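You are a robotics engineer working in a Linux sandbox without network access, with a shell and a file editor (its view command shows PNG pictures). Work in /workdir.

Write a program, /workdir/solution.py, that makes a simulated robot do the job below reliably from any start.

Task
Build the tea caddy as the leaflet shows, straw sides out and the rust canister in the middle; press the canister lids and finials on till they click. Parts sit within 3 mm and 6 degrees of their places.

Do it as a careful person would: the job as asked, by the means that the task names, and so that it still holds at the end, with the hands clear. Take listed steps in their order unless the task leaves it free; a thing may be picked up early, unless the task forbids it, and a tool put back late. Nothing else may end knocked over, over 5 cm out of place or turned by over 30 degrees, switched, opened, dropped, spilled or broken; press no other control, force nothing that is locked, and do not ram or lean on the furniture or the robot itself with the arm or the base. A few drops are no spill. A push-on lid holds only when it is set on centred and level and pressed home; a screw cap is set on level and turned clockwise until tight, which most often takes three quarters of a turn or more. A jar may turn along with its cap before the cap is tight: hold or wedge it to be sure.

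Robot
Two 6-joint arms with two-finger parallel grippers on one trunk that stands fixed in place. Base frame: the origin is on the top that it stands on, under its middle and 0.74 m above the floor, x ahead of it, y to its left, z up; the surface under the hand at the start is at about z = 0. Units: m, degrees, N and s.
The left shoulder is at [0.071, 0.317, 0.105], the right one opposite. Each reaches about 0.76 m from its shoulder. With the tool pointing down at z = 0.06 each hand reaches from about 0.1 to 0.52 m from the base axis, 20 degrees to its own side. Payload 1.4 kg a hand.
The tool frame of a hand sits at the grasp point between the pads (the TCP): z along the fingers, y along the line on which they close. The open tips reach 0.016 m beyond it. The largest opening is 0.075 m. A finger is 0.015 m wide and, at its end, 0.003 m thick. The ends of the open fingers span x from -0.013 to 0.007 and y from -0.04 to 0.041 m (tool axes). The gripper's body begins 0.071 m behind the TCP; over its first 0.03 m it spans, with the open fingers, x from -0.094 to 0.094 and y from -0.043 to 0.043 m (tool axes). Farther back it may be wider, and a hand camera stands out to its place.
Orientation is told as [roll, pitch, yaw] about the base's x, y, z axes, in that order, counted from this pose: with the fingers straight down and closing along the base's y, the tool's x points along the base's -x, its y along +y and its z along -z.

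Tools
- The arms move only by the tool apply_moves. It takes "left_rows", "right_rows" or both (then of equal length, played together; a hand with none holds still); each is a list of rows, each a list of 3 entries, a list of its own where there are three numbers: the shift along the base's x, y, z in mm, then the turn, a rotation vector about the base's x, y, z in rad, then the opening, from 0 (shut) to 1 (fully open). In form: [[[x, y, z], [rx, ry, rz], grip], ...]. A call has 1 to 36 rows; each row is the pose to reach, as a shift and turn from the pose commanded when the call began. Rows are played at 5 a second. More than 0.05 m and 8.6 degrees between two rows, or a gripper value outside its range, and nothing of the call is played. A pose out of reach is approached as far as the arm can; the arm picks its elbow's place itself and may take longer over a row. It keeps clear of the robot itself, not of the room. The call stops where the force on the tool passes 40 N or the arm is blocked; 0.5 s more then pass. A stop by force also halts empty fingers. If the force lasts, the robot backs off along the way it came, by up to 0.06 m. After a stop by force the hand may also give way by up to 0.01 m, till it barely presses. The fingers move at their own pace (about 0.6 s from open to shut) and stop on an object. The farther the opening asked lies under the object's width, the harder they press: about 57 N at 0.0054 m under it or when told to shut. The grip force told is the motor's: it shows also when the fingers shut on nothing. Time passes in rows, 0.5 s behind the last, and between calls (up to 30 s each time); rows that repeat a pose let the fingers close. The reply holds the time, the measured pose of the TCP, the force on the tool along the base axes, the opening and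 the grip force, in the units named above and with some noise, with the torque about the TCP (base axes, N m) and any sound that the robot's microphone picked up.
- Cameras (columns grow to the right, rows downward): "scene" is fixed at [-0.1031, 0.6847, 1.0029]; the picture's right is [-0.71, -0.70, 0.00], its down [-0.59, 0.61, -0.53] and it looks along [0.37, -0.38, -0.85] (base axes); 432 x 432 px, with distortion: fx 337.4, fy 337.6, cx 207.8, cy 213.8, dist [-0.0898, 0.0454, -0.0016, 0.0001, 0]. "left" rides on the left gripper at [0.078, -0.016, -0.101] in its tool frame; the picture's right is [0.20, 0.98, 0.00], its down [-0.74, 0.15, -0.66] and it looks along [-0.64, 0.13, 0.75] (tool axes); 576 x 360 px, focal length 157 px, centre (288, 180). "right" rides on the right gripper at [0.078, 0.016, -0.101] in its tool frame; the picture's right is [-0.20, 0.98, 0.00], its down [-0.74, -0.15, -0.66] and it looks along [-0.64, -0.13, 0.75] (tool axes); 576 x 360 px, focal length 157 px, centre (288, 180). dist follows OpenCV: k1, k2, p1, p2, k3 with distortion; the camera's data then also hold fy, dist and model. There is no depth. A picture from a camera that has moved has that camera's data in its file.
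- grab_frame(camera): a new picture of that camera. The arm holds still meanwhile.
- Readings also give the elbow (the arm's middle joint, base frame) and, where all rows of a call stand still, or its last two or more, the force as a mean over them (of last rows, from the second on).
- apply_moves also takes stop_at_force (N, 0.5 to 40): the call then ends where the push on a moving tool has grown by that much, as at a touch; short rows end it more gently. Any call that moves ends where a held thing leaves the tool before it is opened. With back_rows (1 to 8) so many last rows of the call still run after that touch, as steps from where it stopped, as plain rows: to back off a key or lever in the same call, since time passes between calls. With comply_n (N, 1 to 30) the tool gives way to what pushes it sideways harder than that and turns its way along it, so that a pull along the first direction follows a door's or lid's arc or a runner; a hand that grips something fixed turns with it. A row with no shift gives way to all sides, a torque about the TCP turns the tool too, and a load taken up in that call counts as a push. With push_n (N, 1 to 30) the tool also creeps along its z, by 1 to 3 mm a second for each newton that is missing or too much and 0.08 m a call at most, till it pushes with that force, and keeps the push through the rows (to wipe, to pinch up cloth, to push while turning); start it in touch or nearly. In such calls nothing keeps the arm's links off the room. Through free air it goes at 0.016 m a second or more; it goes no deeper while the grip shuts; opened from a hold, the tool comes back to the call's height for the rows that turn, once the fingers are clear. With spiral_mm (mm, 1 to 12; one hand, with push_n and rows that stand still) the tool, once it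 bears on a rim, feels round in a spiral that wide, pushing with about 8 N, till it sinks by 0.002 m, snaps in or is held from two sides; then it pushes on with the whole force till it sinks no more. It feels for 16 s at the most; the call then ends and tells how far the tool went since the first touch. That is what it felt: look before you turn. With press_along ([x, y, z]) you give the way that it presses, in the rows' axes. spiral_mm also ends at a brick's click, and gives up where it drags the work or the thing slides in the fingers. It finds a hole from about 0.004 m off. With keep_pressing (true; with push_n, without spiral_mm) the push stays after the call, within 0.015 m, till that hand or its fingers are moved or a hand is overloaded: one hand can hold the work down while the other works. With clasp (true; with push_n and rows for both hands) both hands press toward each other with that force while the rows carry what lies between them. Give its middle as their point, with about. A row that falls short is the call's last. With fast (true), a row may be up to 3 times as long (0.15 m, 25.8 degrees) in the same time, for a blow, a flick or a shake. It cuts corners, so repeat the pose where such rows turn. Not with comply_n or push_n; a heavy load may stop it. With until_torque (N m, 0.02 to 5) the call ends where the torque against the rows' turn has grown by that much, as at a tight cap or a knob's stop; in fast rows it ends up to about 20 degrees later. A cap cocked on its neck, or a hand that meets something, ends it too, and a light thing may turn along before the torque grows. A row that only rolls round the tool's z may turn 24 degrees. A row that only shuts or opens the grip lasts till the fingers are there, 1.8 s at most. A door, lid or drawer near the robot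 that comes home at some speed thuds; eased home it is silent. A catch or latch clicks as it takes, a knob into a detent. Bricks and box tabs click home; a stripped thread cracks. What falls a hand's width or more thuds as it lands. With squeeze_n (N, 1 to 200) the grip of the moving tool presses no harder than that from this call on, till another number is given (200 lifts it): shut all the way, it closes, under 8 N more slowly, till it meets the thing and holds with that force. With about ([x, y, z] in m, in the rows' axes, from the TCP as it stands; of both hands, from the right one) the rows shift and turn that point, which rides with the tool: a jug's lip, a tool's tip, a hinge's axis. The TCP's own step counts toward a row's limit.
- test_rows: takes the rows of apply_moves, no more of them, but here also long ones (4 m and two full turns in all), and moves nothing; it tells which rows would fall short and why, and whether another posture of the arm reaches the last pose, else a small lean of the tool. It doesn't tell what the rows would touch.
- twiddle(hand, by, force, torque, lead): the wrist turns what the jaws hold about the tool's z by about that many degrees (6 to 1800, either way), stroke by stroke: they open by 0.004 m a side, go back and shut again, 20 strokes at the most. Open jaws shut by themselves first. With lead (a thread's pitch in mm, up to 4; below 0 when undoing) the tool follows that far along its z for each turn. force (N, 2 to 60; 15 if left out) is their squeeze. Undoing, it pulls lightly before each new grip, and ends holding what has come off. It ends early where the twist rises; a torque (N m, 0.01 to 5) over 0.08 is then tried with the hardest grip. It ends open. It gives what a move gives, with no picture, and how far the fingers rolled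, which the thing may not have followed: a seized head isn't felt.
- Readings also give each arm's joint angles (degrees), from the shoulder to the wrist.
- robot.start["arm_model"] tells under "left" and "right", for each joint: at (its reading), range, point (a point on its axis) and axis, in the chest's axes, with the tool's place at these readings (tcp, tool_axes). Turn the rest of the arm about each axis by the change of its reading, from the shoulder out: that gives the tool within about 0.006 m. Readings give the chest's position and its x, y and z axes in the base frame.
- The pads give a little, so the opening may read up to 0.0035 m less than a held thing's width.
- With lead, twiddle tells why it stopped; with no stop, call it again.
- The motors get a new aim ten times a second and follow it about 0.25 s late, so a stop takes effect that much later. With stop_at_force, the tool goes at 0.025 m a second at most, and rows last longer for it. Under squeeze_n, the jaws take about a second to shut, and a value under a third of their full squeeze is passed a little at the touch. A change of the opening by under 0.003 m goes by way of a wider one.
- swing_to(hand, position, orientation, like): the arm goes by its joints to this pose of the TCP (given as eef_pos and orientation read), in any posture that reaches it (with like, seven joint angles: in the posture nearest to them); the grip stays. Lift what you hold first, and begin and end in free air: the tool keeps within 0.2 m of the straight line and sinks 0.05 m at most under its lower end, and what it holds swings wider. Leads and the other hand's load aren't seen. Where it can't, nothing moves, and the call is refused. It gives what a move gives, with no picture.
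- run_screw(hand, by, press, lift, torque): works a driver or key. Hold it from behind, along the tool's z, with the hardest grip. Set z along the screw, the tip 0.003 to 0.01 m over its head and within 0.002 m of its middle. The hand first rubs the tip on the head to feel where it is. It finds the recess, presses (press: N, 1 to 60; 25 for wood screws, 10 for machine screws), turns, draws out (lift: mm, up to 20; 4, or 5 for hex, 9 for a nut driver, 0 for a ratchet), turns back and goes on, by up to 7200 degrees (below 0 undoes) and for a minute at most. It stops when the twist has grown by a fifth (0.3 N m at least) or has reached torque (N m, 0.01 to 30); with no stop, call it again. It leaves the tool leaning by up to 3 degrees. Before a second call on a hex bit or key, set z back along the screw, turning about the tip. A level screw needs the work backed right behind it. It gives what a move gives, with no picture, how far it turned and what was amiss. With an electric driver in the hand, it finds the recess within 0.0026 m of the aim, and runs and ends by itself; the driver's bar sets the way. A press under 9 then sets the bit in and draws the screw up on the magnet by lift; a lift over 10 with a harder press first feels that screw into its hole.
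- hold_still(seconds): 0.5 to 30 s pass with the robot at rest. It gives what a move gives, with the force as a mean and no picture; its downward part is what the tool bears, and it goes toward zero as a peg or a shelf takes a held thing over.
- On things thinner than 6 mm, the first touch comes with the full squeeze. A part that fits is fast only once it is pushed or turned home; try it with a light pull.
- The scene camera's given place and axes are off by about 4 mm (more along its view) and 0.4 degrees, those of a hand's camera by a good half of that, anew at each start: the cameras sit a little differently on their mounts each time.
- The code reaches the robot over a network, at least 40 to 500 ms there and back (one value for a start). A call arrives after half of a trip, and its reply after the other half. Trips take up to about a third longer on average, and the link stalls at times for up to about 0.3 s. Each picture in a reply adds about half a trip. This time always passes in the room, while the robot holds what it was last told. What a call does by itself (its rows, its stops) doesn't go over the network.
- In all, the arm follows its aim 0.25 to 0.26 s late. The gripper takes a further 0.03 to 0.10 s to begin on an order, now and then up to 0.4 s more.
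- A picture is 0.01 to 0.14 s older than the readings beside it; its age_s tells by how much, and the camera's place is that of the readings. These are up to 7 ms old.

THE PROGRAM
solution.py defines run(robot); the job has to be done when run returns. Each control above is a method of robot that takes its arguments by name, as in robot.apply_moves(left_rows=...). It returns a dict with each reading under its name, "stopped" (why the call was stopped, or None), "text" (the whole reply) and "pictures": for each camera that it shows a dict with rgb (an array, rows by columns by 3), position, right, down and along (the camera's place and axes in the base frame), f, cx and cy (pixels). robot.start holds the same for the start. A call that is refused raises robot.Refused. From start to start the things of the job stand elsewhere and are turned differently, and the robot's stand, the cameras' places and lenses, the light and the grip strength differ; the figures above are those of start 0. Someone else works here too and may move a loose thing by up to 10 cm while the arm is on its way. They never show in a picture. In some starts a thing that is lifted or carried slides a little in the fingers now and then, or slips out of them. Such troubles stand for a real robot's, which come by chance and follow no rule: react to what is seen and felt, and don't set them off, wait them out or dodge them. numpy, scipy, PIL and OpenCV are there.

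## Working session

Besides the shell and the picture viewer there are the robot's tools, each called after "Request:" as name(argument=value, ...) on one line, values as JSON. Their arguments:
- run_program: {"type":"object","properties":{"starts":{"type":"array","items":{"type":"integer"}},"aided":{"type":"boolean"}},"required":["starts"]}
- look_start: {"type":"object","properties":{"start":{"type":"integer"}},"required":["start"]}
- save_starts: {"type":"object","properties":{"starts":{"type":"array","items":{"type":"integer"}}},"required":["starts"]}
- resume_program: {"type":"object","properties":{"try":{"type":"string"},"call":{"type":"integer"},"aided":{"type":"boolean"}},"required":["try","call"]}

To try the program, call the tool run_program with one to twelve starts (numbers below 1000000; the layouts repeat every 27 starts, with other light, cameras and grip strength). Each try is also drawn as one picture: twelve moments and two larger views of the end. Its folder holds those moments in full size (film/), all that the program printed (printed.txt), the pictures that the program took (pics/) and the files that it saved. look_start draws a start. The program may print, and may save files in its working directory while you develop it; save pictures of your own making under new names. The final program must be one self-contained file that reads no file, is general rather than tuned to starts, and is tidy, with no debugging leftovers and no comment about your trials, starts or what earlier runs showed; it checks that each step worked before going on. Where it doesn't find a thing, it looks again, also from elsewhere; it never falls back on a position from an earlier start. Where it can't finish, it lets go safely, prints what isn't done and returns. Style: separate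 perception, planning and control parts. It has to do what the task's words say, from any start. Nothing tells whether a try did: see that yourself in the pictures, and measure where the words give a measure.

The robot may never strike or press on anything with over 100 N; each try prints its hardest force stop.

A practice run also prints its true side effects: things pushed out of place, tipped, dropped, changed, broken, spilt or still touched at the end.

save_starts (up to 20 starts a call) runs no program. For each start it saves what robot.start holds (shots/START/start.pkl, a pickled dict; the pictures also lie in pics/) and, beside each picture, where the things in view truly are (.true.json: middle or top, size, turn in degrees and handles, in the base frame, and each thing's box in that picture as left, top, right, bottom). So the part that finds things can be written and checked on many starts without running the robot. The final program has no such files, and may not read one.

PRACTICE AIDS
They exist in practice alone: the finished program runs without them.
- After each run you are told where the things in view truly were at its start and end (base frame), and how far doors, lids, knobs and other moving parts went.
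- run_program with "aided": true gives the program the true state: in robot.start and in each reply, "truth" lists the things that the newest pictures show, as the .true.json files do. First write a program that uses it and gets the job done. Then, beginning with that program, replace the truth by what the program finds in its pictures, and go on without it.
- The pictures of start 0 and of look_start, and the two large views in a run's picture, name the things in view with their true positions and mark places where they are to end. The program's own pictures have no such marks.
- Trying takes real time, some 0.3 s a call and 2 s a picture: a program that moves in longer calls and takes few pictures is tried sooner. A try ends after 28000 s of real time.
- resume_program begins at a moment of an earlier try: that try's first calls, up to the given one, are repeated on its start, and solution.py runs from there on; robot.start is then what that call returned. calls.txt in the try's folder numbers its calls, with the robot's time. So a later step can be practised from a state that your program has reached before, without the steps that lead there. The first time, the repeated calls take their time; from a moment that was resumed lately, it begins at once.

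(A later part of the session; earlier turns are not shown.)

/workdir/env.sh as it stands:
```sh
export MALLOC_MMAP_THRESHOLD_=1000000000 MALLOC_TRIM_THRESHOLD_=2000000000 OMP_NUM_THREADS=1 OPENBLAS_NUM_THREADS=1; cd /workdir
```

```bash
. /workdir/env.sh; cd /workdir; cat src/b_thekinds.py src/c_kin.py src/e_scene.py
```

```text
# =============================================================================
# Kinds of things: how they lie, and how they may be held
# =============================================================================

class Rest:
    """A way of lying on the table, with the heights (mm), turns (degrees) and stuffs by which to look for it."""

    def __init__(self, levels, yaws=(0,), pose=np.eye(4), stuffs=None):
        self.levels, self.yaws, self.pose, self.stuffs = np.array(levels) * MM, np.array(yaws) * DEG, pose, stuffs


def lying(height, length, period):
    """The rest of a long thing on its side, its axis at this height (mm)."""
    return Rest([height, 1.5 * height], range(0, period, 12), frame(turn([0, np.pi / 2, 0]), (-length / 2 * MM, 0, height * MM)))


def off_the_table(tools):
    """Poses of the tool, raised so far that the fingers keep just clear of z = 0."""
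    outline = np.array([(x * MM, 0, z * MM, 1) for z, *ends, _ in FINGER for x in ends])
    return raised(tools, np.maximum(0, 1.3 * MM - (tools[..., 2, :] @ outline.T).min(-1)))


def grips(point, depth, yaws=(0,), step=5, cost=0.0):
    """Poses of the tool in a thing's axes that have this point between the pads, `depth` beyond the TCP (mm)."""
    axes = [turn([0, 0, yaw * DEG]) @ turn([0, lean * DEG, 0]) @ FINGERS_DOWN for yaw in yaws for lean in range(-60, 61, step)]
    return [(off_the_table(frame(a, (np.array(point) - a[:, 2] * depth) * MM)), cost) for a in axes]


def spins(count):
    """The turns that leave a thing with so many equal sides as it was."""
    return [upright(yaw=2 * np.pi * i / count) for i in range(count)]


class Kind:
    """clarity is how well its edges show at best; width is how wide it is between the pads (mm)."""

    def __init__(self, name, shape, rests=(), turns=(np.eye(4),), holds=(), width=0, clarity=1.0, feet=((0, 0),)):
        self.name, self.shape, self.rests, self.clarity = name, shape, rests, clarity
        self.turns, self.width, self.feet = np.array(turns), width * MM, np.c_[np.array(feet), np.zeros(len(feet))] * MM
        self.grips, self.costs = np.array([pose for pose, _ in holds]), np.array([cost for _, cost in holds])


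def canister_kind(name, stuff):
    return Kind(name + " canister", canister(stuff), [Rest([10, 25]), lying(20.2, 42, 360)], spins(24),
                grips((0, 0, 24), 4) + grips((0, 0, 30), 11, cost=2)[:6], 40.6)


def panel_kind(name, half):
    return Kind(name + " panel", panel(half), [Rest([58], range(0, 360, 5), stuffs={PAPER})],
                holds=grips((0, 0, 50), 7, (0, 180)) + grips((0, 0, 38), 2, (0, 180), cost=1), width=5,
                feet=[(-half, 0), (half, 0)])


END_OVER_END = frame(turn([np.pi, 0, 0]), (0, 0, 59.5 * MM))

PLINTHS = Kind("plinth", PLINTH, [Rest([15], range(0, 180, 10))], spins(2))
LEAFLETS = Kind("leaflet", LEAFLET, [Rest([4], range(-88, 89, 4))], clarity=0.8)
RACKS = Kind("rack", RACK, [Rest([15], range(0, 180, 8))], spins(2))
CANISTERS = [canister_kind("teal", TEAL), canister_kind("rust", RUST), canister_kind("golden", GOLD)]
CAPS = Kind("canister lid", CAP, [Rest([7])], spins(24), grips((0, 0, 5), 12), 42)
POSTS = Kind("post", POST, [Rest([10, 30, 50], range(0, 90, 15)), lying(12, 59.5, 180)],
             spins(4) + [END_OVER_END @ spin for spin in spins(4)], 
             grips((0, 0, 42), 3) + grips((0, 0, 27), 0, cost=1) + grips((0, 0, 52), 11, cost=2), 24)
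PANELS = {41: panel_kind("short", 41), 71: panel_kind("long", 71)}
SLOTS = [(PANELS[half], upright(0, y * MM, 5 * MM)) for half, y in ((41, -60), (41, -20), (71, 20), (71, 60))]
FULL_RACKS = Kind("rack of panels", as_one([(np.eye(4), RACK)] + [(pose, kind.shape) for kind, pose in SLOTS]),
                  [Rest([63], range(0, 360, 5), stuffs={PAPER})], clarity=0.7)
COLLARS = Kind("collar", COLLAR, [Rest([9], range(0, 180, 6))], spins(2), grips((0, 51, 5), 12, (0, 180)), 26,
               feet=RODS)
FINIALS = Kind("finial", FINIAL, [Rest([8, 16]), lying(7.1, 22, 360)], spins(24), grips((0, 0, 7), 10), 14.4)
SUNBURSTS = Kind("sunburst lid", SUNBURST, [Rest([11], range(0, 180, 8), stuffs={TEAL, BRASS})], spins(2),
                 grips((0, 0, 24), 7, range(0, 180, 15), 10), 19.4, clarity=0.7)


# =============================================================================
# Kinematics
# =============================================================================

JOINTS = [0, 1, 3, 4, 5, 6]


class Chain:
    """One arm's joints, from the robot's own model. All methods take stacks of poses or joint angles."""

    def __init__(self, start, side):
        model, chest = start["arm_model"][side], np.array(start["chest position"])
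        self.rest = np.radians(model["at"])[JOINTS]
        self.low, self.high = np.radians(model["range"])[JOINTS].T
        self.points = np.array(model["point"])[JOINTS] + chest
        self.axes = unit(np.array(model["axis"])[JOINTS])
        self.tool = frame(Rotation.from_matrix(np.transpose(model["tool_axes"])).as_matrix(), model["tcp"] + chest)
        p, a = self.points, self.axes
        self.foot = p[0, :2]
        self.wrist = apply(inverse(self.tool), p[5] + a[5] * ((p[4] - p[5]) @ a[5]))
        self.links = [size(p[2] - p[1]), size(p[3] - p[2]), size(apply(self.tool, self.wrist) - p[3])]
        self.shoulder = size(p[1, :2] - self.foot), p[1, 2]
        self.zero = self._bends(self.tool[None])[0][0]
        probes = self.forward(self.rest + 0.02 * np.eye(6))[0]
        self.sense = np.sign(np.diag(wrap(self._bends(probes)[0] - self.zero)))

    def forward(self, angles):
        """The tool's poses, and the points and axes of the joints."""
        angles = np.atleast_2d(angles)
        pose = np.tile(np.eye(4), (len(angles), 1, 1))
        points, axes = [], []
        for point, axis, angle in zip(self.points, self.axes, (angles - self.rest).T):
            points.append(pose[:, :3, :3] @ point + pose[:, :3, 3])
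            axes.append(pose[:, :3, :3] @ axis)
            k = np.zeros((4, 4))
            k[:3, :3], k[:3, 3] = skew(axis), np.cross(point, axis)
            pose = pose @ (np.eye(4) + np.sin(angle)[:, None, None] * k + (1 - np.cos(angle))[:, None, None] * (k @ k))
        return pose @ self.tool, np.stack(points, 1), np.stack(axes, 1)

    def _bends(self, poses):
        """The joints' geometric angles, and how far the arm is from fully stretched."""
        x, z = poses[:, :3, 0], poses[:, :3, 2]
        wrist = poses[:, :3, :3] @ self.wrist + poses[:, :3, 3]
        offset = wrist[:, :2] - self.foot
        swing = np.arctan2(offset[:, 1], offset[:, 0])
        out = np.c_[np.cos(swing), np.sin(swing), np.zeros(len(poses))]
        across = np.cross((0, 0, 1), out)
        pitch = np.arctan2((z * out).sum(1), -z[:, 2])
        sway = np.arcsin(np.clip((z * across).sum(1), -1, 1))
        hinge = unit(np.cross(across, z))
        roll = np.arctan2((np.cross(hinge, x) * z).sum(1), (hinge * x).sum(1))
        upper, fore, last = self.links
        r = np.linalg.norm(offset, axis=1) - last * np.sin(pitch) - self.shoulder[0]
        h = wrist[:, 2] + last * np.cos(pitch) - self.shoulder[1]
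        cosine = (r * r + h * h - upper ** 2 - fore ** 2) / (2 * upper * fore)
        elbow = np.arccos(np.clip(cosine, -1, 1))
        lift = np.arctan2(h, r) + np.arctan2(fore * np.sin(elbow), upper + fore * np.cos(elbow))
        return np.c_[swing, lift, elbow, pitch - lift + elbow, sway, roll], np.where(cosine < 1, elbow - 0.3, -cosine)

    def solve(self, poses):
        """The joint angles for these poses, and their least distance from a joint's end."""
        bends, stretch = self._bends(np.reshape(poses, (-1, 4, 4)))
        middle = (self.low + self.high) / 2
        angles = middle + wrap(self.rest + self.sense * (bends - self.zero) - middle)
        return angles, np.minimum(self.slack(angles), stretch)

    def slack(self, angles):
        return np.minimum(angles - self.low, self.high - angles).min(-1)


# =============================================================================
# Perception: where everything is, as one Kalman filter over the things and the arms' errors
# =============================================================================

def spreads(level, height, tilt, yaw):
    """Standard deviations of a pose, given in mm and degrees."""
    return np.array([level * MM, level * MM, height * MM, tilt * DEG, tilt * DEG, yaw * DEG])


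def in_grip(forward, across, downward, pivoting, twisting):
    """Standard deviations of a held thing's pose in its hand's `hanging` axes; it pivots about the line between the pads."""
    return np.array([forward * MM, across * MM, downward * MM, twisting * DEG, pivoting * DEG, twisting * DEG])


class Thing:
    """A shape with a place: on the table, on another thing or in a hand."""

    def __init__(self, kind=None, local=np.eye(4), parent=None):
        self.kind, self.shape, self.local, self.parent = kind, kind and kind.shape, local, parent
        self.slot, self.seen, self.showing, self.quality = None, None, 0, 0.0

    @property
    def pose(self):
        return self.parent.pose @ self.local if self.parent else self.local

    @property
    def held(self):
        return isinstance(self.parent, Hand)

    @property
    def root(self):
        """The thing at the bottom of the pile that this one is part of."""
        return self.parent.root if isinstance(self.parent, Thing) else self

    def sway(self, count):
        """How the filter's errors move this thing, told about the origin."""
        slopes = self.parent.sway(count) if self.parent else np.zeros((6, count))
        if self.slot:
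            slopes[:, self.slot] += in_axes(self.pose)
        return slopes

    def correct(self, step):
        self.local = self.local @ stepped(step)


class Hand:
    """Where a hand truly is: its reading, put right for the joints' offsets, sag and play and for the base's lean."""
    OFFSET, SAG, PLAY, BASE, STRAY = (slice(6 * i, 6 * i + 6) for i in range(5))
    MASSES = 1.3, 1.0, 0.45, 0.4, 0.7
    STRAY_SPREAD = spreads(0.6, 0.6, 0.13, 0.15)

    def __init__(self, start, side):
        self.side, self.chain, self.slot, self.grey = side, Chain(start, side), None, np.full(3, 1 / 3)
        self.values = np.zeros(30)
        self.values[self.SAG] = np.array([0, 0.04, 0.06, 0.27, 0.55, 0.3]) * DEG
        self.values[self.PLAY] = np.array([-0.1, 0, 0, 0, -0.02, -0.04]) * DEG
        self.spread = np.r_[np.array([1, 1.2, 1.2, 2.5, 2.5, 2.5]) * DEG, np.array([0.01, 0.03, 0.06, 0.15, 0.3, 0.4]) * DEG,
                            np.full(6, 0.05 * DEG), spreads(4, 3, 0.8, 0.3), self.STRAY_SPREAD]
        self.reading, self.gripper = (self.chain.rest, np.zeros(6), OPEN), Thing(parent=self)
        self.take(self.read(start))
        shot = start["pictures"][side]
        lens = frame(Rotation.from_matrix(np.transpose([shot["right"], shot["down"], shot["along"]])).as_matrix(),
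                     shot["position"])
        self.camera = Thing(None, inverse(self.told) @ lens, self)

    def read(self, reply):
        """The joint angles, the side of its play that each joint lies on, and the opening."""
        turned = Rotation.from_euler("xyz", reply[self.side + "_orientation"], degrees=True).as_matrix()
        angles = self.chain.solve(frame(turned @ FINGERS_DOWN, reply[self.side + "_eef_pos"]))[0][0]
        sides = np.clip(self.reading[1] + (angles - self.reading[0]) / (0.2 * DEG), -1, 1)
        return angles, sides, reply[self.side + "_gripper_width"]

    def take(self, reading):
        self.reading = reading
        self.angles, self.sides, self.width = reading
        self.gripper.shape = gripper(self.width / MM)
        self.told, self.load = self.chain.forward(self.angles)[0][0], self.loads(self.angles)[0]
        self.correct(0)

    def loads(self, angles):
        """The torque of gravity on each joint."""
        tools, points, axes = self.chain.forward(angles)
        centres = np.concatenate([(points[:, 1:5] + points[:, 2:6]) / 2, (tools @ (0.008, 0, -0.09, 1))[:, None, :3]], 1)
        moments = np.cross(centres[:, None] - points[:, :, None], np.outer(self.MASSES, (0, 0, -9.8)))
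        return (np.einsum("njmk,njk->njm", moments, axes) * np.triu(np.ones((6, 5)), -1)).sum(2)

    def bias(self, load):
        return self.values[self.OFFSET] + self.values[self.SAG] * load + self.values[self.PLAY] * self.sides

    def angles_for(self, poses):
        """The readings at which the hand truly has these poses, and how far they keep from the joints' ends."""
        poses = np.reshape(poses, (-1, 4, 4)).copy()
        poses[:, :3, :3] = turn(-self.values[self.STRAY][3:]) @ poses[:, :3, :3]
        poses[:, :3, 3] -= self.values[self.STRAY][:3]
        angles, margin = self.chain.solve(inverse(self.base) @ poses)
        angles = angles - self.bias(self.loads(angles))
        return angles, np.minimum(margin, self.chain.slack(angles))

    def poses_at(self, angles):
        """The true poses of the tool and places of the joints at these readings."""
        angles = np.atleast_2d(angles)
        tools, points, _ = self.chain.forward(angles + self.bias(self.loads(angles)))
        tools = self.base @ tools
        tools[:, :3, 3] += self.values[self.STRAY][:3]
        return tools, apply(self.base, points)

    def correct(self, step):
        self.values = self.values + step
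        self.base = nudged(upright(*self.chain.foot), self.values[self.BASE]) @ upright(*-self.chain.foot)
        tool, points, axes = (a[0] for a in self.chain.forward(self.angles + self.bias(self.load)))
        self.pose = nudged(self.base @ tool, self.values[self.STRAY])
        points, axes = apply(self.base, points), axes @ self.base[:3, :3].T
        screws = np.vstack([np.cross(points, axes).T, axes.T])
        self.slopes = np.hstack([screws, screws * self.load, screws * self.sides,
                                 pivot(np.r_[self.chain.foot, 0]), pivot(self.pose[:3, 3])])

    @property
    def hanging(self):
        """Axes between the pads, with y along their line and z as near to downward as may be."""
        across = self.pose[:3, 1]
        forward = unit(np.cross(across, (0, 0, -1)))
        return frame(np.transpose([forward, across, np.cross(forward, across)]), apply(self.pose, (0, 0, 0.006)))

    def sway(self, count):
        slopes = np.zeros((6, count))
        slopes[:, self.slot] = self.slopes
        return slopes


class Scene:
    def __init__(self, start):
        self.doubt, self.members, self.things, self.walls = np.zeros((0, 0)), [], [], []
        self.hands = {side: Hand(start, side) for side in ("left", "right")}
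        self.distrust_hands()

    def distrust_hands(self):
        for hand in self.hands.values():
            self.restart(hand, np.diag(hand.spread ** 2))
            self.restart(hand.camera, np.diag(spreads(2, 2, 0.3, 0.3) ** 2))

    def restart(self, member, doubt):
        """Forgets what is known of a member's error, and gives it this covariance."""
        if member.slot is None:
            member.slot = slice(len(self.doubt), len(self.doubt) + len(doubt))
            self.doubt = np.pad(self.doubt, (0, len(doubt)))
            self.members.append(member)
        self.doubt[member.slot], self.doubt[:, member.slot] = 0, 0
        self.doubt[member.slot, member.slot] = doubt

    def put(self, thing, pose, spread, parent=None, axes=None):
        """Takes the thing to be at this pose, with these deviations along the given axes, and to ride on parent."""
        thing.parent, thing.local = parent, inverse(parent.pose) @ pose if parent else pose
        self.restart(thing, covariance(pose, spread, axes))
        if thing not in self.things:
            self.things.append(thing)
        return thing

    def loosen(self, thing, spread, axes=None):
        """Allows for the thing having shifted by about this much."""
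        self.doubt[thing.slot, thing.slot] += covariance(thing.pose, spread, axes)

    def follow(self, hand, reading):
        """Takes a hand's new reading. The error that its model leaves fades as the joints turn."""
        moved = size(reading[0] - hand.angles)
        kept = np.exp(-(moved + min(20 * moved, 0.03)) / 0.5)
        stray = np.arange(len(self.doubt))[hand.slot][hand.STRAY]
        self.doubt[stray] *= kept
        self.doubt[:, stray] *= kept
        self.doubt[stray, stray] += (1 - kept ** 2) * hand.STRAY_SPREAD ** 2
        hand.values[hand.STRAY] *= kept
        hand.take(reading)

    def riding_on(self, root):
        return [thing for thing in self.things if thing.root is root]

    def missed(self, root):
        """Whether most of what the last picture should have shown of a pile was not there."""
        return sum(thing.showing * (1 if thing.seen else -1) for thing in self.riding_on(root) if thing.seen is not None) < 0

    def bodies(self, picture):
        return self.things + [picture.hand.gripper]

    def outline(self, picture, thing):
        bodies = self.bodies(picture)
        return Outline(picture, picture.hand.camera.pose, [(b.pose, b.shape) for b in bodies], bodies.index(thing))

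    def observe(self, picture, things=None):
        """Fits things to a picture, the largest first, and notes in each thing's `seen` whether it was there."""
        self.follow(picture.hand, picture.reading)
        lens = inverse(picture.hand.camera.pose)
        spots = {thing: apply(lens @ thing.pose, thing.shape.centre) for thing in things or self.things}
        for thing in sorted(spots, key=lambda t: -t.shape.radius / size(spots[t])):
            large = thing.shape.radius / size(spots[thing]) * picture.focal
            thing.seen = self.fit(picture, thing) if large > 4 and picture.shows(spots[thing], -large) else None
        self.locate(picture)

    def review(self, pictures, things=None):
        """Fits things to earlier pictures."""
        readings = {hand: hand.reading for hand in self.hands.values()}
        for picture in pictures:
            if things is None:
                self.observe(picture, [picture.hand.gripper])
            self.observe(picture, things)
        for picture in pictures:
            self.locate(picture)
        for hand, reading in readings.items():
            self.follow(hand, reading)

    def locate(self, picture):
        """Notes in a picture where its camera and its own gripper were."""
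        self.follow(picture.hand, picture.reading)
        picture.camera = picture.hand.camera.pose
        picture.own = [(body.pose, body.shape) for body in self.bodies(picture) if body.parent is picture.hand]

    def retry(self, picture, thing, loose, spread, axes=None):
        """Fits a thing that was missed once more, supposing that `loose` has shifted. Only a plainly better fit counts."""
        doubt, quality = self.doubt.copy(), thing.quality
        self.loosen(loose, spread, axes)
        if self.fit(picture, thing, max(0.5 * thing.kind.clarity, quality + 0.12)):
            thing.seen = True
        else:
            self.doubt, thing.quality = doubt, quality
        return thing.seen

    def fit(self, picture, thing, least=0.38):
        """Whether the thing is about where it is thought to be; None if too little of it is in view."""
        camera, count = picture.hand.camera, len(self.doubt)
        outline, view = self.outline(picture, thing), inverse(camera.pose) @ thing.pose
        thing.showing = outline.bold.sum()
        if thing.showing < 8:
            return None
        slopes = np.linalg.solve(in_axes(thing.pose), thing.sway(count) - camera.sway(count))
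        linked = self.doubt @ slopes.T
        doubt = slopes @ linked + 1e-12 * np.eye(6)
        step, blur = np.zeros(6), outline.blur(view, doubt)
        if blur > 2.5:
            step = grope([(outline, view)], doubt, blur)[0]
            bodies, shift = self.bodies(picture), thing.pose @ stepped(step) @ inverse(thing.pose)
            placed = [(shift @ body.pose if body is thing or not (body.held or thing.held) else body.pose, body.shape)
                      for body in bodies]
            outline = Outline(picture, camera.pose, placed, bodies.index(thing))
            if outline.bold.sum() < 8:
                return None
        reaches = np.minimum((4, 3, 2, 1.5), max(1.5, 1 + 2.5 * blur))
        step, information, share = outline.fit(view, doubt, step, reaches, 1.0 if thing.held else 0.2)
        pull, contrast = np.linalg.solve(doubt, step), outline.contrast((view @ stepped(step))[None], 2)[0]
        thing.quality = (share + contrast) / 2
        thing.last = dict(share=share, contrast=contrast, chi=step @ pull, blur=blur, n=int(outline.bold.sum()))
        if share < 0.45 or thing.quality < least or step @ pull > 40 or (blur > 2.5 and contrast < 0.3):
            return False
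        self.doubt -= linked @ np.linalg.solve(information @ doubt + np.eye(6), information @ linked.T)
        self.doubt = (self.doubt + self.doubt.T) / 2
        errors = linked @ pull
        for member in self.members:
            member.correct(errors[member.slot])
        return True
```

```bash
. /workdir/env.sh; cd /workdir; cat src/d_see.py src/f_find.py
```

```text
# =============================================================================
# Perception: pictures, and how well a shape's edges lie on them
# =============================================================================

def sample(image, pixels):
    flat = pixels.reshape(len(pixels), -1, 2).astype(np.float32)
    values = cv2.remap(image, flat[..., 0], flat[..., 1], cv2.INTER_LINEAR, borderMode=cv2.BORDER_REPLICATE)
    return values.reshape(pixels.shape[:-1] + image.shape[2:])


def tint_of(rgb):
    """Red against blue and green against both, whatever the brightness; and the brightness, weighed less."""
    red, green, blue = np.moveaxis(rgb, -1, 0)
    warm, leafy, total = red - blue, 2 * green - red - blue, red + green + blue + 12
    scale = np.hypot(warm, leafy) + 0.25 * total
    return np.stack([warm / scale, leafy / scale, 0.2 * np.log(total)], -1)


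class Picture:
    """A hand camera's picture, balanced so that the table is grey, with that hand's reading."""

    def __init__(self, shot, hand):
        self.hand, self.reading = hand, hand.reading
        self.focal, self.middle = shot["f"], np.array([shot["cx"], shot["cy"]]) - 0.5
        rgb = shot["rgb"].astype(np.float32)
        pixels = rgb[::4, ::4].reshape(-1, 3)
        shares = pixels / (pixels.sum(1, keepdims=True) + 1e-6)
        shares, grey = shares[(pixels.sum(1) > 150) & (pixels.max(1) < 235)], hand.grey
        for width in (0.09, 0.05, 0.025, 0.015):
            close = shares[np.linalg.norm(shares - grey, axis=1) < width]
            grey = np.median(close, axis=0) if len(close) > 300 else grey
        self.grey, self.image = grey, rgb / (3 * grey).astype(np.float32)
        self.tint = tint_of(self.image)
        self.extent = np.array(rgb.shape[1::-1])

    def project(self, points):
        return points[..., :2] / np.maximum(points[..., 2:], 1e-3) * self.focal + self.middle

    def rays(self, pixels):
        return unit(np.concatenate([(pixels - self.middle) / self.focal, np.ones(pixels.shape[:-1] + (1,))], -1))

    def shows(self, points, border=3):
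        pixels = self.project(points)
        return (points[..., 2] > 0.02) & (pixels > border).all(-1) & (pixels < self.extent - 1 - border).all(-1)

    def likeness(self, stuffs):
        """How much each pixel looks like one of these stuffs, from 0 to 1."""
        depth = np.linalg.norm(self.tint[..., :2], axis=-1)
        if PAPER in stuffs:
            light = self.image.mean(-1)
            table = np.median(light[(depth < 0.1) & (light > 70)])
            return np.clip((light - table) / (min(1.6 * table, 245) - table) * 3 - 1.5, 0, 1)
        nearest = (self.tint[..., :2] @ unit(TINTS[list(stuffs), :2]).T.astype(np.float32)).max(-1) / (depth + 1e-6)
        return np.clip((depth - 0.12) / 0.1, 0, 1) * np.clip((nearest - 0.88) / 0.08, 0, 1)


class Outline:
    """Points on the edges of one thing that a camera should see, with the stuff on either side."""
    NOISE = 0.4

    def __init__(self, picture, camera, placed, index, spacing=2.5):
        pose, shape = placed[index]
        view = inverse(camera) @ pose
        eye = inverse(view)[:3, 3]
        edges = [(*edge, np.full(len(edge[0]), number)) for number, solid in enumerate(shape.solids) if solid.traced
                 for edge in solid.edges(eye, spacing * max(size(solid.centre - eye), 0.1) / picture.focal)]
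        points, tangents, solids = (np.concatenate(column) for column in zip(*edges))
        spots = apply(view, points)
        pixels = picture.project(spots)
        runs = picture.project(apply(view, points + 1e-4 * tangents)) - pixels
        keep = picture.shows(spots) & (np.linalg.norm(runs, axis=1) * spots[:, 2] > 2.5e-5 * picture.focal)
        points, solids, spots, pixels, runs = (a[keep] for a in (points, solids, spots, pixels, runs))
        normals = unit(runs[:, ::-1] * (-1, 1))
        rays = picture.rays(np.concatenate([pixels + k * normals for k in (0, -0.8, 0.8)])) @ camera[:3, :3].T
        depth, stuff, facing, owner = (a.reshape(3, len(points), *a.shape[1:]) for a in cast(camera[:3, 3], rays, placed))
        reach, own = np.linalg.norm(spots, axis=1), owner[1:] == index
        keep = (depth[0] > reach - 1.2 * MM) & own.any(0) & (own | (depth[1:] > reach - 2 * MM)).all(0)
        keep &= (stuff[1] != stuff[2]) | ((facing[1] * facing[2]).sum(1) < 0.7) | (abs(depth[1] - depth[2]) > 6 * MM)
        self.picture, self.points, self.normals, self.solids = picture, points[keep], normals[keep], solids[keep]
        self.stuffs, self.outward = stuff[1:, keep], (own[0] * 1.0 - own[1])[keep]
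        self.change = TINTS[self.stuffs[1]] - TINTS[self.stuffs[0]]
        self.bold = np.linalg.norm(self.change, axis=1) > 0.15

    def __len__(self):
        return len(self.points)

    def slopes(self, view):
        """How far each point moves across its edge, in pixels, for a step in the thing's own axes."""
        spots = apply(view, self.points)
        pull = np.c_[self.normals, -(self.normals * spots[:, :2]).sum(1) / spots[:, 2]]
        pull = pull * (self.picture.focal / spots[:, 2:]) @ view[:3, :3]
        return np.c_[pull, np.cross(self.points, pull)]

    def match(self, view, reach):
        """Looks across each edge for a step of the right colours: how far off it lies, and how clear it is."""
        picture, normals = self.picture, self.normals[:, None]
        span = np.ceil(np.max(reach)) + 2.5
        offsets = np.arange(-span, span + 0.1, 0.5)
        line = picture.project(apply(view, self.points))[:, None] + offsets[:, None] * normals
        colours = sum(sample(picture.image, line + k * normals[..., ::-1] * (1, -1)) for k in (-1, 0, 1)) / 3
        steps = colours[:, 2:] - colours[:, :-2]
        strength = np.sqrt(steps.mean(-1) ** 2 + 3 * steps.var(-1))
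        before, here, after, offsets = strength[:, 2:-4], strength[:, 3:-3], strength[:, 4:-2], offsets[4:-4]
        tints = tint_of(colours)
        change, wanted = tints[:, 8:] - tints[:, :-8], self.change[:, None]
        fits = np.where(self.bold[:, None],
                        np.clip(2 * (change * wanted).sum(-1) / ((wanted ** 2).sum(-1) + 1e-6), 0, 1),
                        0.7 * np.clip(1.3 - 3 * np.linalg.norm(change[..., :2], axis=-1), 0, 1))
        far = offsets / np.reshape(reach, (-1, 1))
        score = (here >= before) * (here > after) * here / (here + 8) * fits * np.exp(-far ** 2 / 2) * (abs(far) < 1.2)
        best = np.arange(len(score)), score.argmax(1)
        a, b, c = before[best], here[best], after[best]
        clear = score[best] * (score[best] > 0.12)
        return (offsets[best[1]] + 0.25 * (a - c) / np.minimum(a - 2 * b + c, -1e-6)) * (clear > 0), clear

    def contrast(self, views, width):
        """For many views at once: how well the colours on both sides of the edges agree, from 0 to about 1."""
        chosen = np.flatnonzero(self.bold)
        chosen = chosen[::1 + len(chosen) // 120]
        spots = self.points[chosen] @ views[:, :3, :3].transpose(0, 2, 1) + views[:, None, :3, 3]
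        pixels, side, wanted = self.picture.project(spots), width * self.normals[chosen], self.change[chosen]
        change = sample(self.picture.tint, pixels + side) - sample(self.picture.tint, pixels - side)
        square = (wanted ** 2).sum(1)
        astray = abs(change[..., 0] * wanted[:, 1] - change[..., 1] * wanted[:, 0]) / square
        return (np.clip((change * wanted).sum(-1) / square, -0.5, 0.8) - np.clip(astray - 0.2, 0, 0.4)).mean(1) / 0.8

    def blur(self, view, doubt):
        """How far off, in pixels, the edges may be for this covariance of the thing's pose."""
        slopes = self.slopes(view)
        return float(np.sqrt(np.percentile((slopes @ doubt * slopes).sum(1), 80)))

    def fit(self, view, doubt, step, reaches, glare):
        """Draws the outline onto the picture, where the thing may look larger or smaller by `glare` pixels all round.

        Gives the step, the information gained and the share of edges met.
        """
        for reach in reaches:
            now = view @ stepped(step)
            offsets, clear = self.match(now, reach)
            slopes = np.c_[self.slopes(now), self.outward]
            misses, offsets = offsets, offsets + slopes[:, :6] @ step
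            for tolerance in (reach, 0.5 * reach, 0.3 * reach):
                weights = clear / (1 + (misses / tolerance) ** 2) / (self.NOISE ** 2 * (1 + len(self) / 40))
                normal, pull = slopes.T @ (slopes * weights[:, None]), slopes.T @ (weights * offsets)
                swell = normal[6] / (normal[6, 6] + glare ** -2)
                information = (normal - np.outer(swell, normal[6]))[:6, :6]
                step = doubt @ np.linalg.solve(information @ doubt + np.eye(6), (pull - swell * pull[6])[:6])
                grown = pull[6] / (normal[6, 6] + glare ** -2) - swell[:6] @ step
                misses = offsets - slopes @ np.r_[step, grown]
        return step, information, float(((clear > 0.15) & (abs(misses) < 0.9))[self.bold].mean())


def covariance(pose, spread, axes=None):
    """The covariance, in a pose's own axes, of these deviations along other axes (else the base's, at the pose)."""
    slopes = np.linalg.solve(in_axes(pose), in_axes(upright(*pose[:3, 3]) if axes is None else axes))
    return slopes @ np.diag(spread ** 2) @ slopes.T


def stepped(steps):
    """The poses that steps in a thing's own axes lead to."""
    steps = np.asarray(steps)
    poses = np.zeros(steps.shape[:-1] + (4, 4))
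    poses[..., :3, :3] = Rotation.from_rotvec(steps[..., 3:]).as_matrix()
    poses[..., :3, 3], poses[..., 3, 3] = steps[..., :3], 1
    return poses


def grope(sights, doubt, blur, count=500):
    """Searches, by narrowing random draws, for the step that lays (outline, view) pairs best on their pictures."""
    draws = np.random.default_rng(0)
    root, best, spread = np.linalg.cholesky(doubt), np.zeros(6), 1.3 * np.eye(6)
    for width in np.geomspace(np.clip(blur / 2, 2, 7), 1.5, 4):
        tries = best + np.vstack([np.zeros(6), draws.normal(size=(count, 6)) @ spread.T])
        poses = stepped(tries @ root.T)
        scores = np.average([outline.contrast(view @ poses, width) for outline, view in sights], axis=0,
                            weights=[np.sqrt(outline.bold.sum()) for outline, _ in sights])
        order = np.argsort(0.002 * (tries ** 2).sum(1) - scores)
        best, around = tries[order[0]], tries[order[1:20]] - tries[order[0]]
        spread, count = np.linalg.cholesky(around.T @ around / 25 + 1e-6 * np.eye(6)), 250
    return root @ best, float(scores[order[0]])


# =============================================================================
# Perception: finding things whose place is not known
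# =============================================================================

class Search:
    """Looks for shapes in pictures, leaving out the pixels that known things account for."""

    def __init__(self, pictures, known=(), low=(-0.05, -0.45), high=(0.85, 0.9)):
        self.low, self.span = np.array(low), np.subtract(high, low)
        self.placed, self.views, self.doubtful = [], [], []
        for picture in pictures:
            grid = np.stack(np.meshgrid(*(np.arange(0.5, n, 2) for n in picture.extent)), -1)
            rays = picture.rays(grid).reshape(-1, 3) @ picture.camera[:3, :3].T
            self.views.append((picture, rays, (picture.image.sum(-1) > 43).astype(np.float32)))
            self.mask(self.views[-1], picture.own)
        self.account_for([(thing.pose, thing.shape) for thing in known])

    @staticmethod
    def mask(view, placed):
        picture, rays, free = view
        hidden = (cast(picture.camera[:3, 3], rays, placed)[3] >= 0).reshape(picture.extent[::-1] // 2).astype(np.uint8)
        hidden = cv2.resize(hidden, tuple(picture.extent), interpolation=cv2.INTER_NEAREST)
        free[cv2.dilate(hidden, np.ones((3, 3))) > 0] = 0

    def account_for(self, placed):
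        self.placed += placed
        for view in self.views:
            self.mask(view, placed)

    def plan(self, images, height, cell):
        """What the pictures agree on in a level plane, seen from above."""
        total, weight, cells = 0, 0, np.ceil(self.span / cell).astype(int)
        x, y = np.meshgrid(*(low + cell * np.arange(n, dtype=np.float32) for low, n in zip(self.low, cells)))
        plane = np.array([[cell, 0, self.low[0]], [0, cell, self.low[1]], [0, 0, height], [0, 0, 1]])
        for (picture, _, free), image in zip(self.views, images):
            lens = np.array([[picture.focal, 0, picture.middle[0]], [0, picture.focal, picture.middle[1]], [0, 0, 1]])
            warped = cv2.warpPerspective(np.dstack([image * free, free]), lens @ inverse(picture.camera)[:3] @ plane,
                                         tuple(cells), flags=cv2.INTER_LINEAR | cv2.WARP_INVERSE_MAP)
            offsets = [np.float32(c - eye) for c, eye in zip((x, y, height), picture.camera[:3, 3])]
            ahead = sum(offset * float(axis) for offset, axis in zip(offsets, picture.camera[:3, 2]))
            near = (ahead > 0.02) * 0.09 / np.maximum(sum(offset ** 2 for offset in offsets), 0.04)
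            total, weight = total + near * warped[..., 0], weight + near * warped[..., 1]
        return (total / (weight + 0.1)).astype(np.float32)

    def guesses(self, shape, rest, count, floor=0.0):
        """The poses where the shape's cross-sections best match what is seen, with their scores."""
        cell = max(0.0025, shape.radius / 40)
        images = [picture.likeness(rest.stuffs or {solid.stuff for solid in shape.solids}) for picture, _, _ in self.views]
        plans = [self.plan(images, floor + level, cell) for level in rest.levels]
        reach = int((shape.radius + size(apply(rest.pose, shape.centre)[:2])) / cell + 5)
        grid = np.stack(np.meshgrid(*[np.arange(-reach, reach + 1) * cell] * 2), -1)
        scores = np.zeros((len(rest.yaws), *plans[0].shape), np.float32)
        for score, yaw in zip(scores, rest.yaws):
            for level, plan in zip(rest.levels, plans):
                local = apply(inverse(upright(yaw=yaw) @ rest.pose), np.dstack([grid, np.full(grid.shape[:2], level)]))
                distance = np.min([solid.distance(local) for solid in shape.solids], 0) / cell
                inside, around = distance < 0.45, (distance > 1.6) & (distance < 4.4)
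                kernel = (inside / inside.sum() - around / around.sum()) / len(plans)
                score += cv2.filter2D(plan, -1, kernel.astype(np.float32), borderType=cv2.BORDER_CONSTANT)
        best, yaws, found = scores.max(0), scores.argmax(0), []
        while len(found) < count and best.max() > 0.1:
            row, column = np.unravel_index(best.argmax(), best.shape)
            place = self.low + cell * np.array([column, row])
            found.append((float(best.max()), upright(*place, floor, rest.yaws[yaws[row, column]]) @ rest.pose))
            cv2.circle(best, (int(column), int(row)), int(np.clip(0.6 * shape.radius, 0.012, 0.04) / cell), 0, -1)
        return found

    def test(self, shape, pose, spread):
        """Settles a guess on the nearest pictures. Gives how well its edges show there, and the better pose."""
        sights = []
        for picture, _, _ in sorted(self.views, key=lambda view: size(view[0].camera[:3, 3] - pose[:3, 3])):
            view = inverse(picture.camera) @ pose
            spot = apply(view, shape.centre)
            if len(sights) < 5 and picture.shows(spot, -0.9 * shape.radius / size(spot) * picture.focal):
                outline = Outline(picture, picture.camera, [(pose, shape)] + self.placed + picture.own, 0)
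                sights += [(outline, view)] if outline.bold.sum() >= 8 else []
        if len(sights) < min(2, len(self.views)):
            return 0.0, pose
        doubt = covariance(pose, spread)
        step, score = grope(sights, doubt, max(outline.blur(view, doubt) for outline, view in sights), 300)
        return score, pose @ stepped(step)

    def candidates(self, kind, rests, count, floor=0.0):
        """Tested guesses for a kind of thing, as (score, kind, pose)."""
        found, radius = [], kind.shape.radius
        for rest in rests:
            twist = min(np.diff(rest.yaws)[0] / DEG, 0.4 / radius) if len(rest.yaws) > 1 else 0.1
            for _, guess in self.guesses(kind.shape, rest, count, floor):
                score, pose = self.test(kind.shape, guess, spreads(radius / MM / 25 + 2.5, 0.5, 0.3, twist))
                found.append((score, kind, pose))
        return found

    def share_out(self, wanted):
        """Finds the wanted kinds (one entry for each thing), which compete for what is seen. Gives (kind, pose) pairs."""
        wanted, found = list(wanted), []
        for least, fallen, spare in ((0.62, False, 3), (0.55, True, 5), (0.42, True, 10)):
            tested = [candidate for kind in dict.fromkeys(wanted) for candidate in
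                      self.candidates(kind, kind.rests if fallen else kind.rests[:1], wanted.count(kind) + spare)]
            self.tested = tested
            self.doubtful = []
            for score, kind, pose in sorted(tested, key=lambda candidate: -candidate[0]):
                if kind in wanted and not overlaps(pose, kind.shape, self.placed):
                    if score < least * kind.clarity:
                        self.doubtful.append(pose[:2, 3])
                        continue
                    wanted.remove(kind)
                    found.append((kind, pose))
                    self.scores = getattr(self, "scores", []) + [score]
                    self.account_for([(pose, kind.shape)])
        return found


def piled(root, pile):
    """A kind for a thing with others riding on it. Whoever moved it is taken to have turned it by less than a right angle."""
    yaws = yaw_of(root.pose) / DEG + np.arange(-80, 81, 5)
    shape = as_one([(inverse(root.pose) @ thing.pose, thing.shape) for thing in pile])
    rests = [Rest([15], yaws)] + [Rest([63], yaws, stuffs={PAPER})] * (root.kind is RACKS)
    return Kind(root.kind.name, shape, rests[::-1], clarity=0.7)


def room_around(pose, shape, placed):
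    """The least distance between a shape and others."""
    points, least = apply(pose, shape.balls[:, :3]), 1.0
    for other_pose, other in placed:
        if size(apply(pose, shape.centre) - apply(other_pose, other.centre)) < shape.radius + other.radius + 0.06:
            local = apply(inverse(other_pose), points)
            least = min(least, *((solid.distance(local) - shape.balls[:, 3]).min() for solid in other.hull))
    return least


def overlaps(pose, shape, placed):
    return room_around(pose, shape, placed) < -8 * MM


def wall_beyond(pictures, start):
    """Follows the table along the x axis of a pose to where it turns dark. Gives the pose there, or None."""
    steps = np.arange(0, 0.6, 0.005)
    points, total, count = apply(start, [[(x, y, 0) for y in np.linspace(-0.1, 0.1, 9)] for x in steps]), 0, 0
    for picture in pictures:
        spots = apply(inverse(picture.camera), points)
        rays = unit(points - picture.camera[:3, 3]).reshape(-1, 3)
        free = picture.shows(spots) & (cast(picture.camera[:3, 3], rays, picture.own)[3] < 0).reshape(len(steps), -1)
        total, count = total + (free * sample(picture.image, picture.project(spots)).mean(-1)).sum(1), count + free.sum(1)
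    light = total / np.maximum(count, 1)
    lit = np.flatnonzero(light > 0.6 * np.percentile(light, 90))
    if len(lit) and (count[lit[-1]:] > 0).sum() > 8:
        return start @ upright(steps[lit[-1]])
    return None
```

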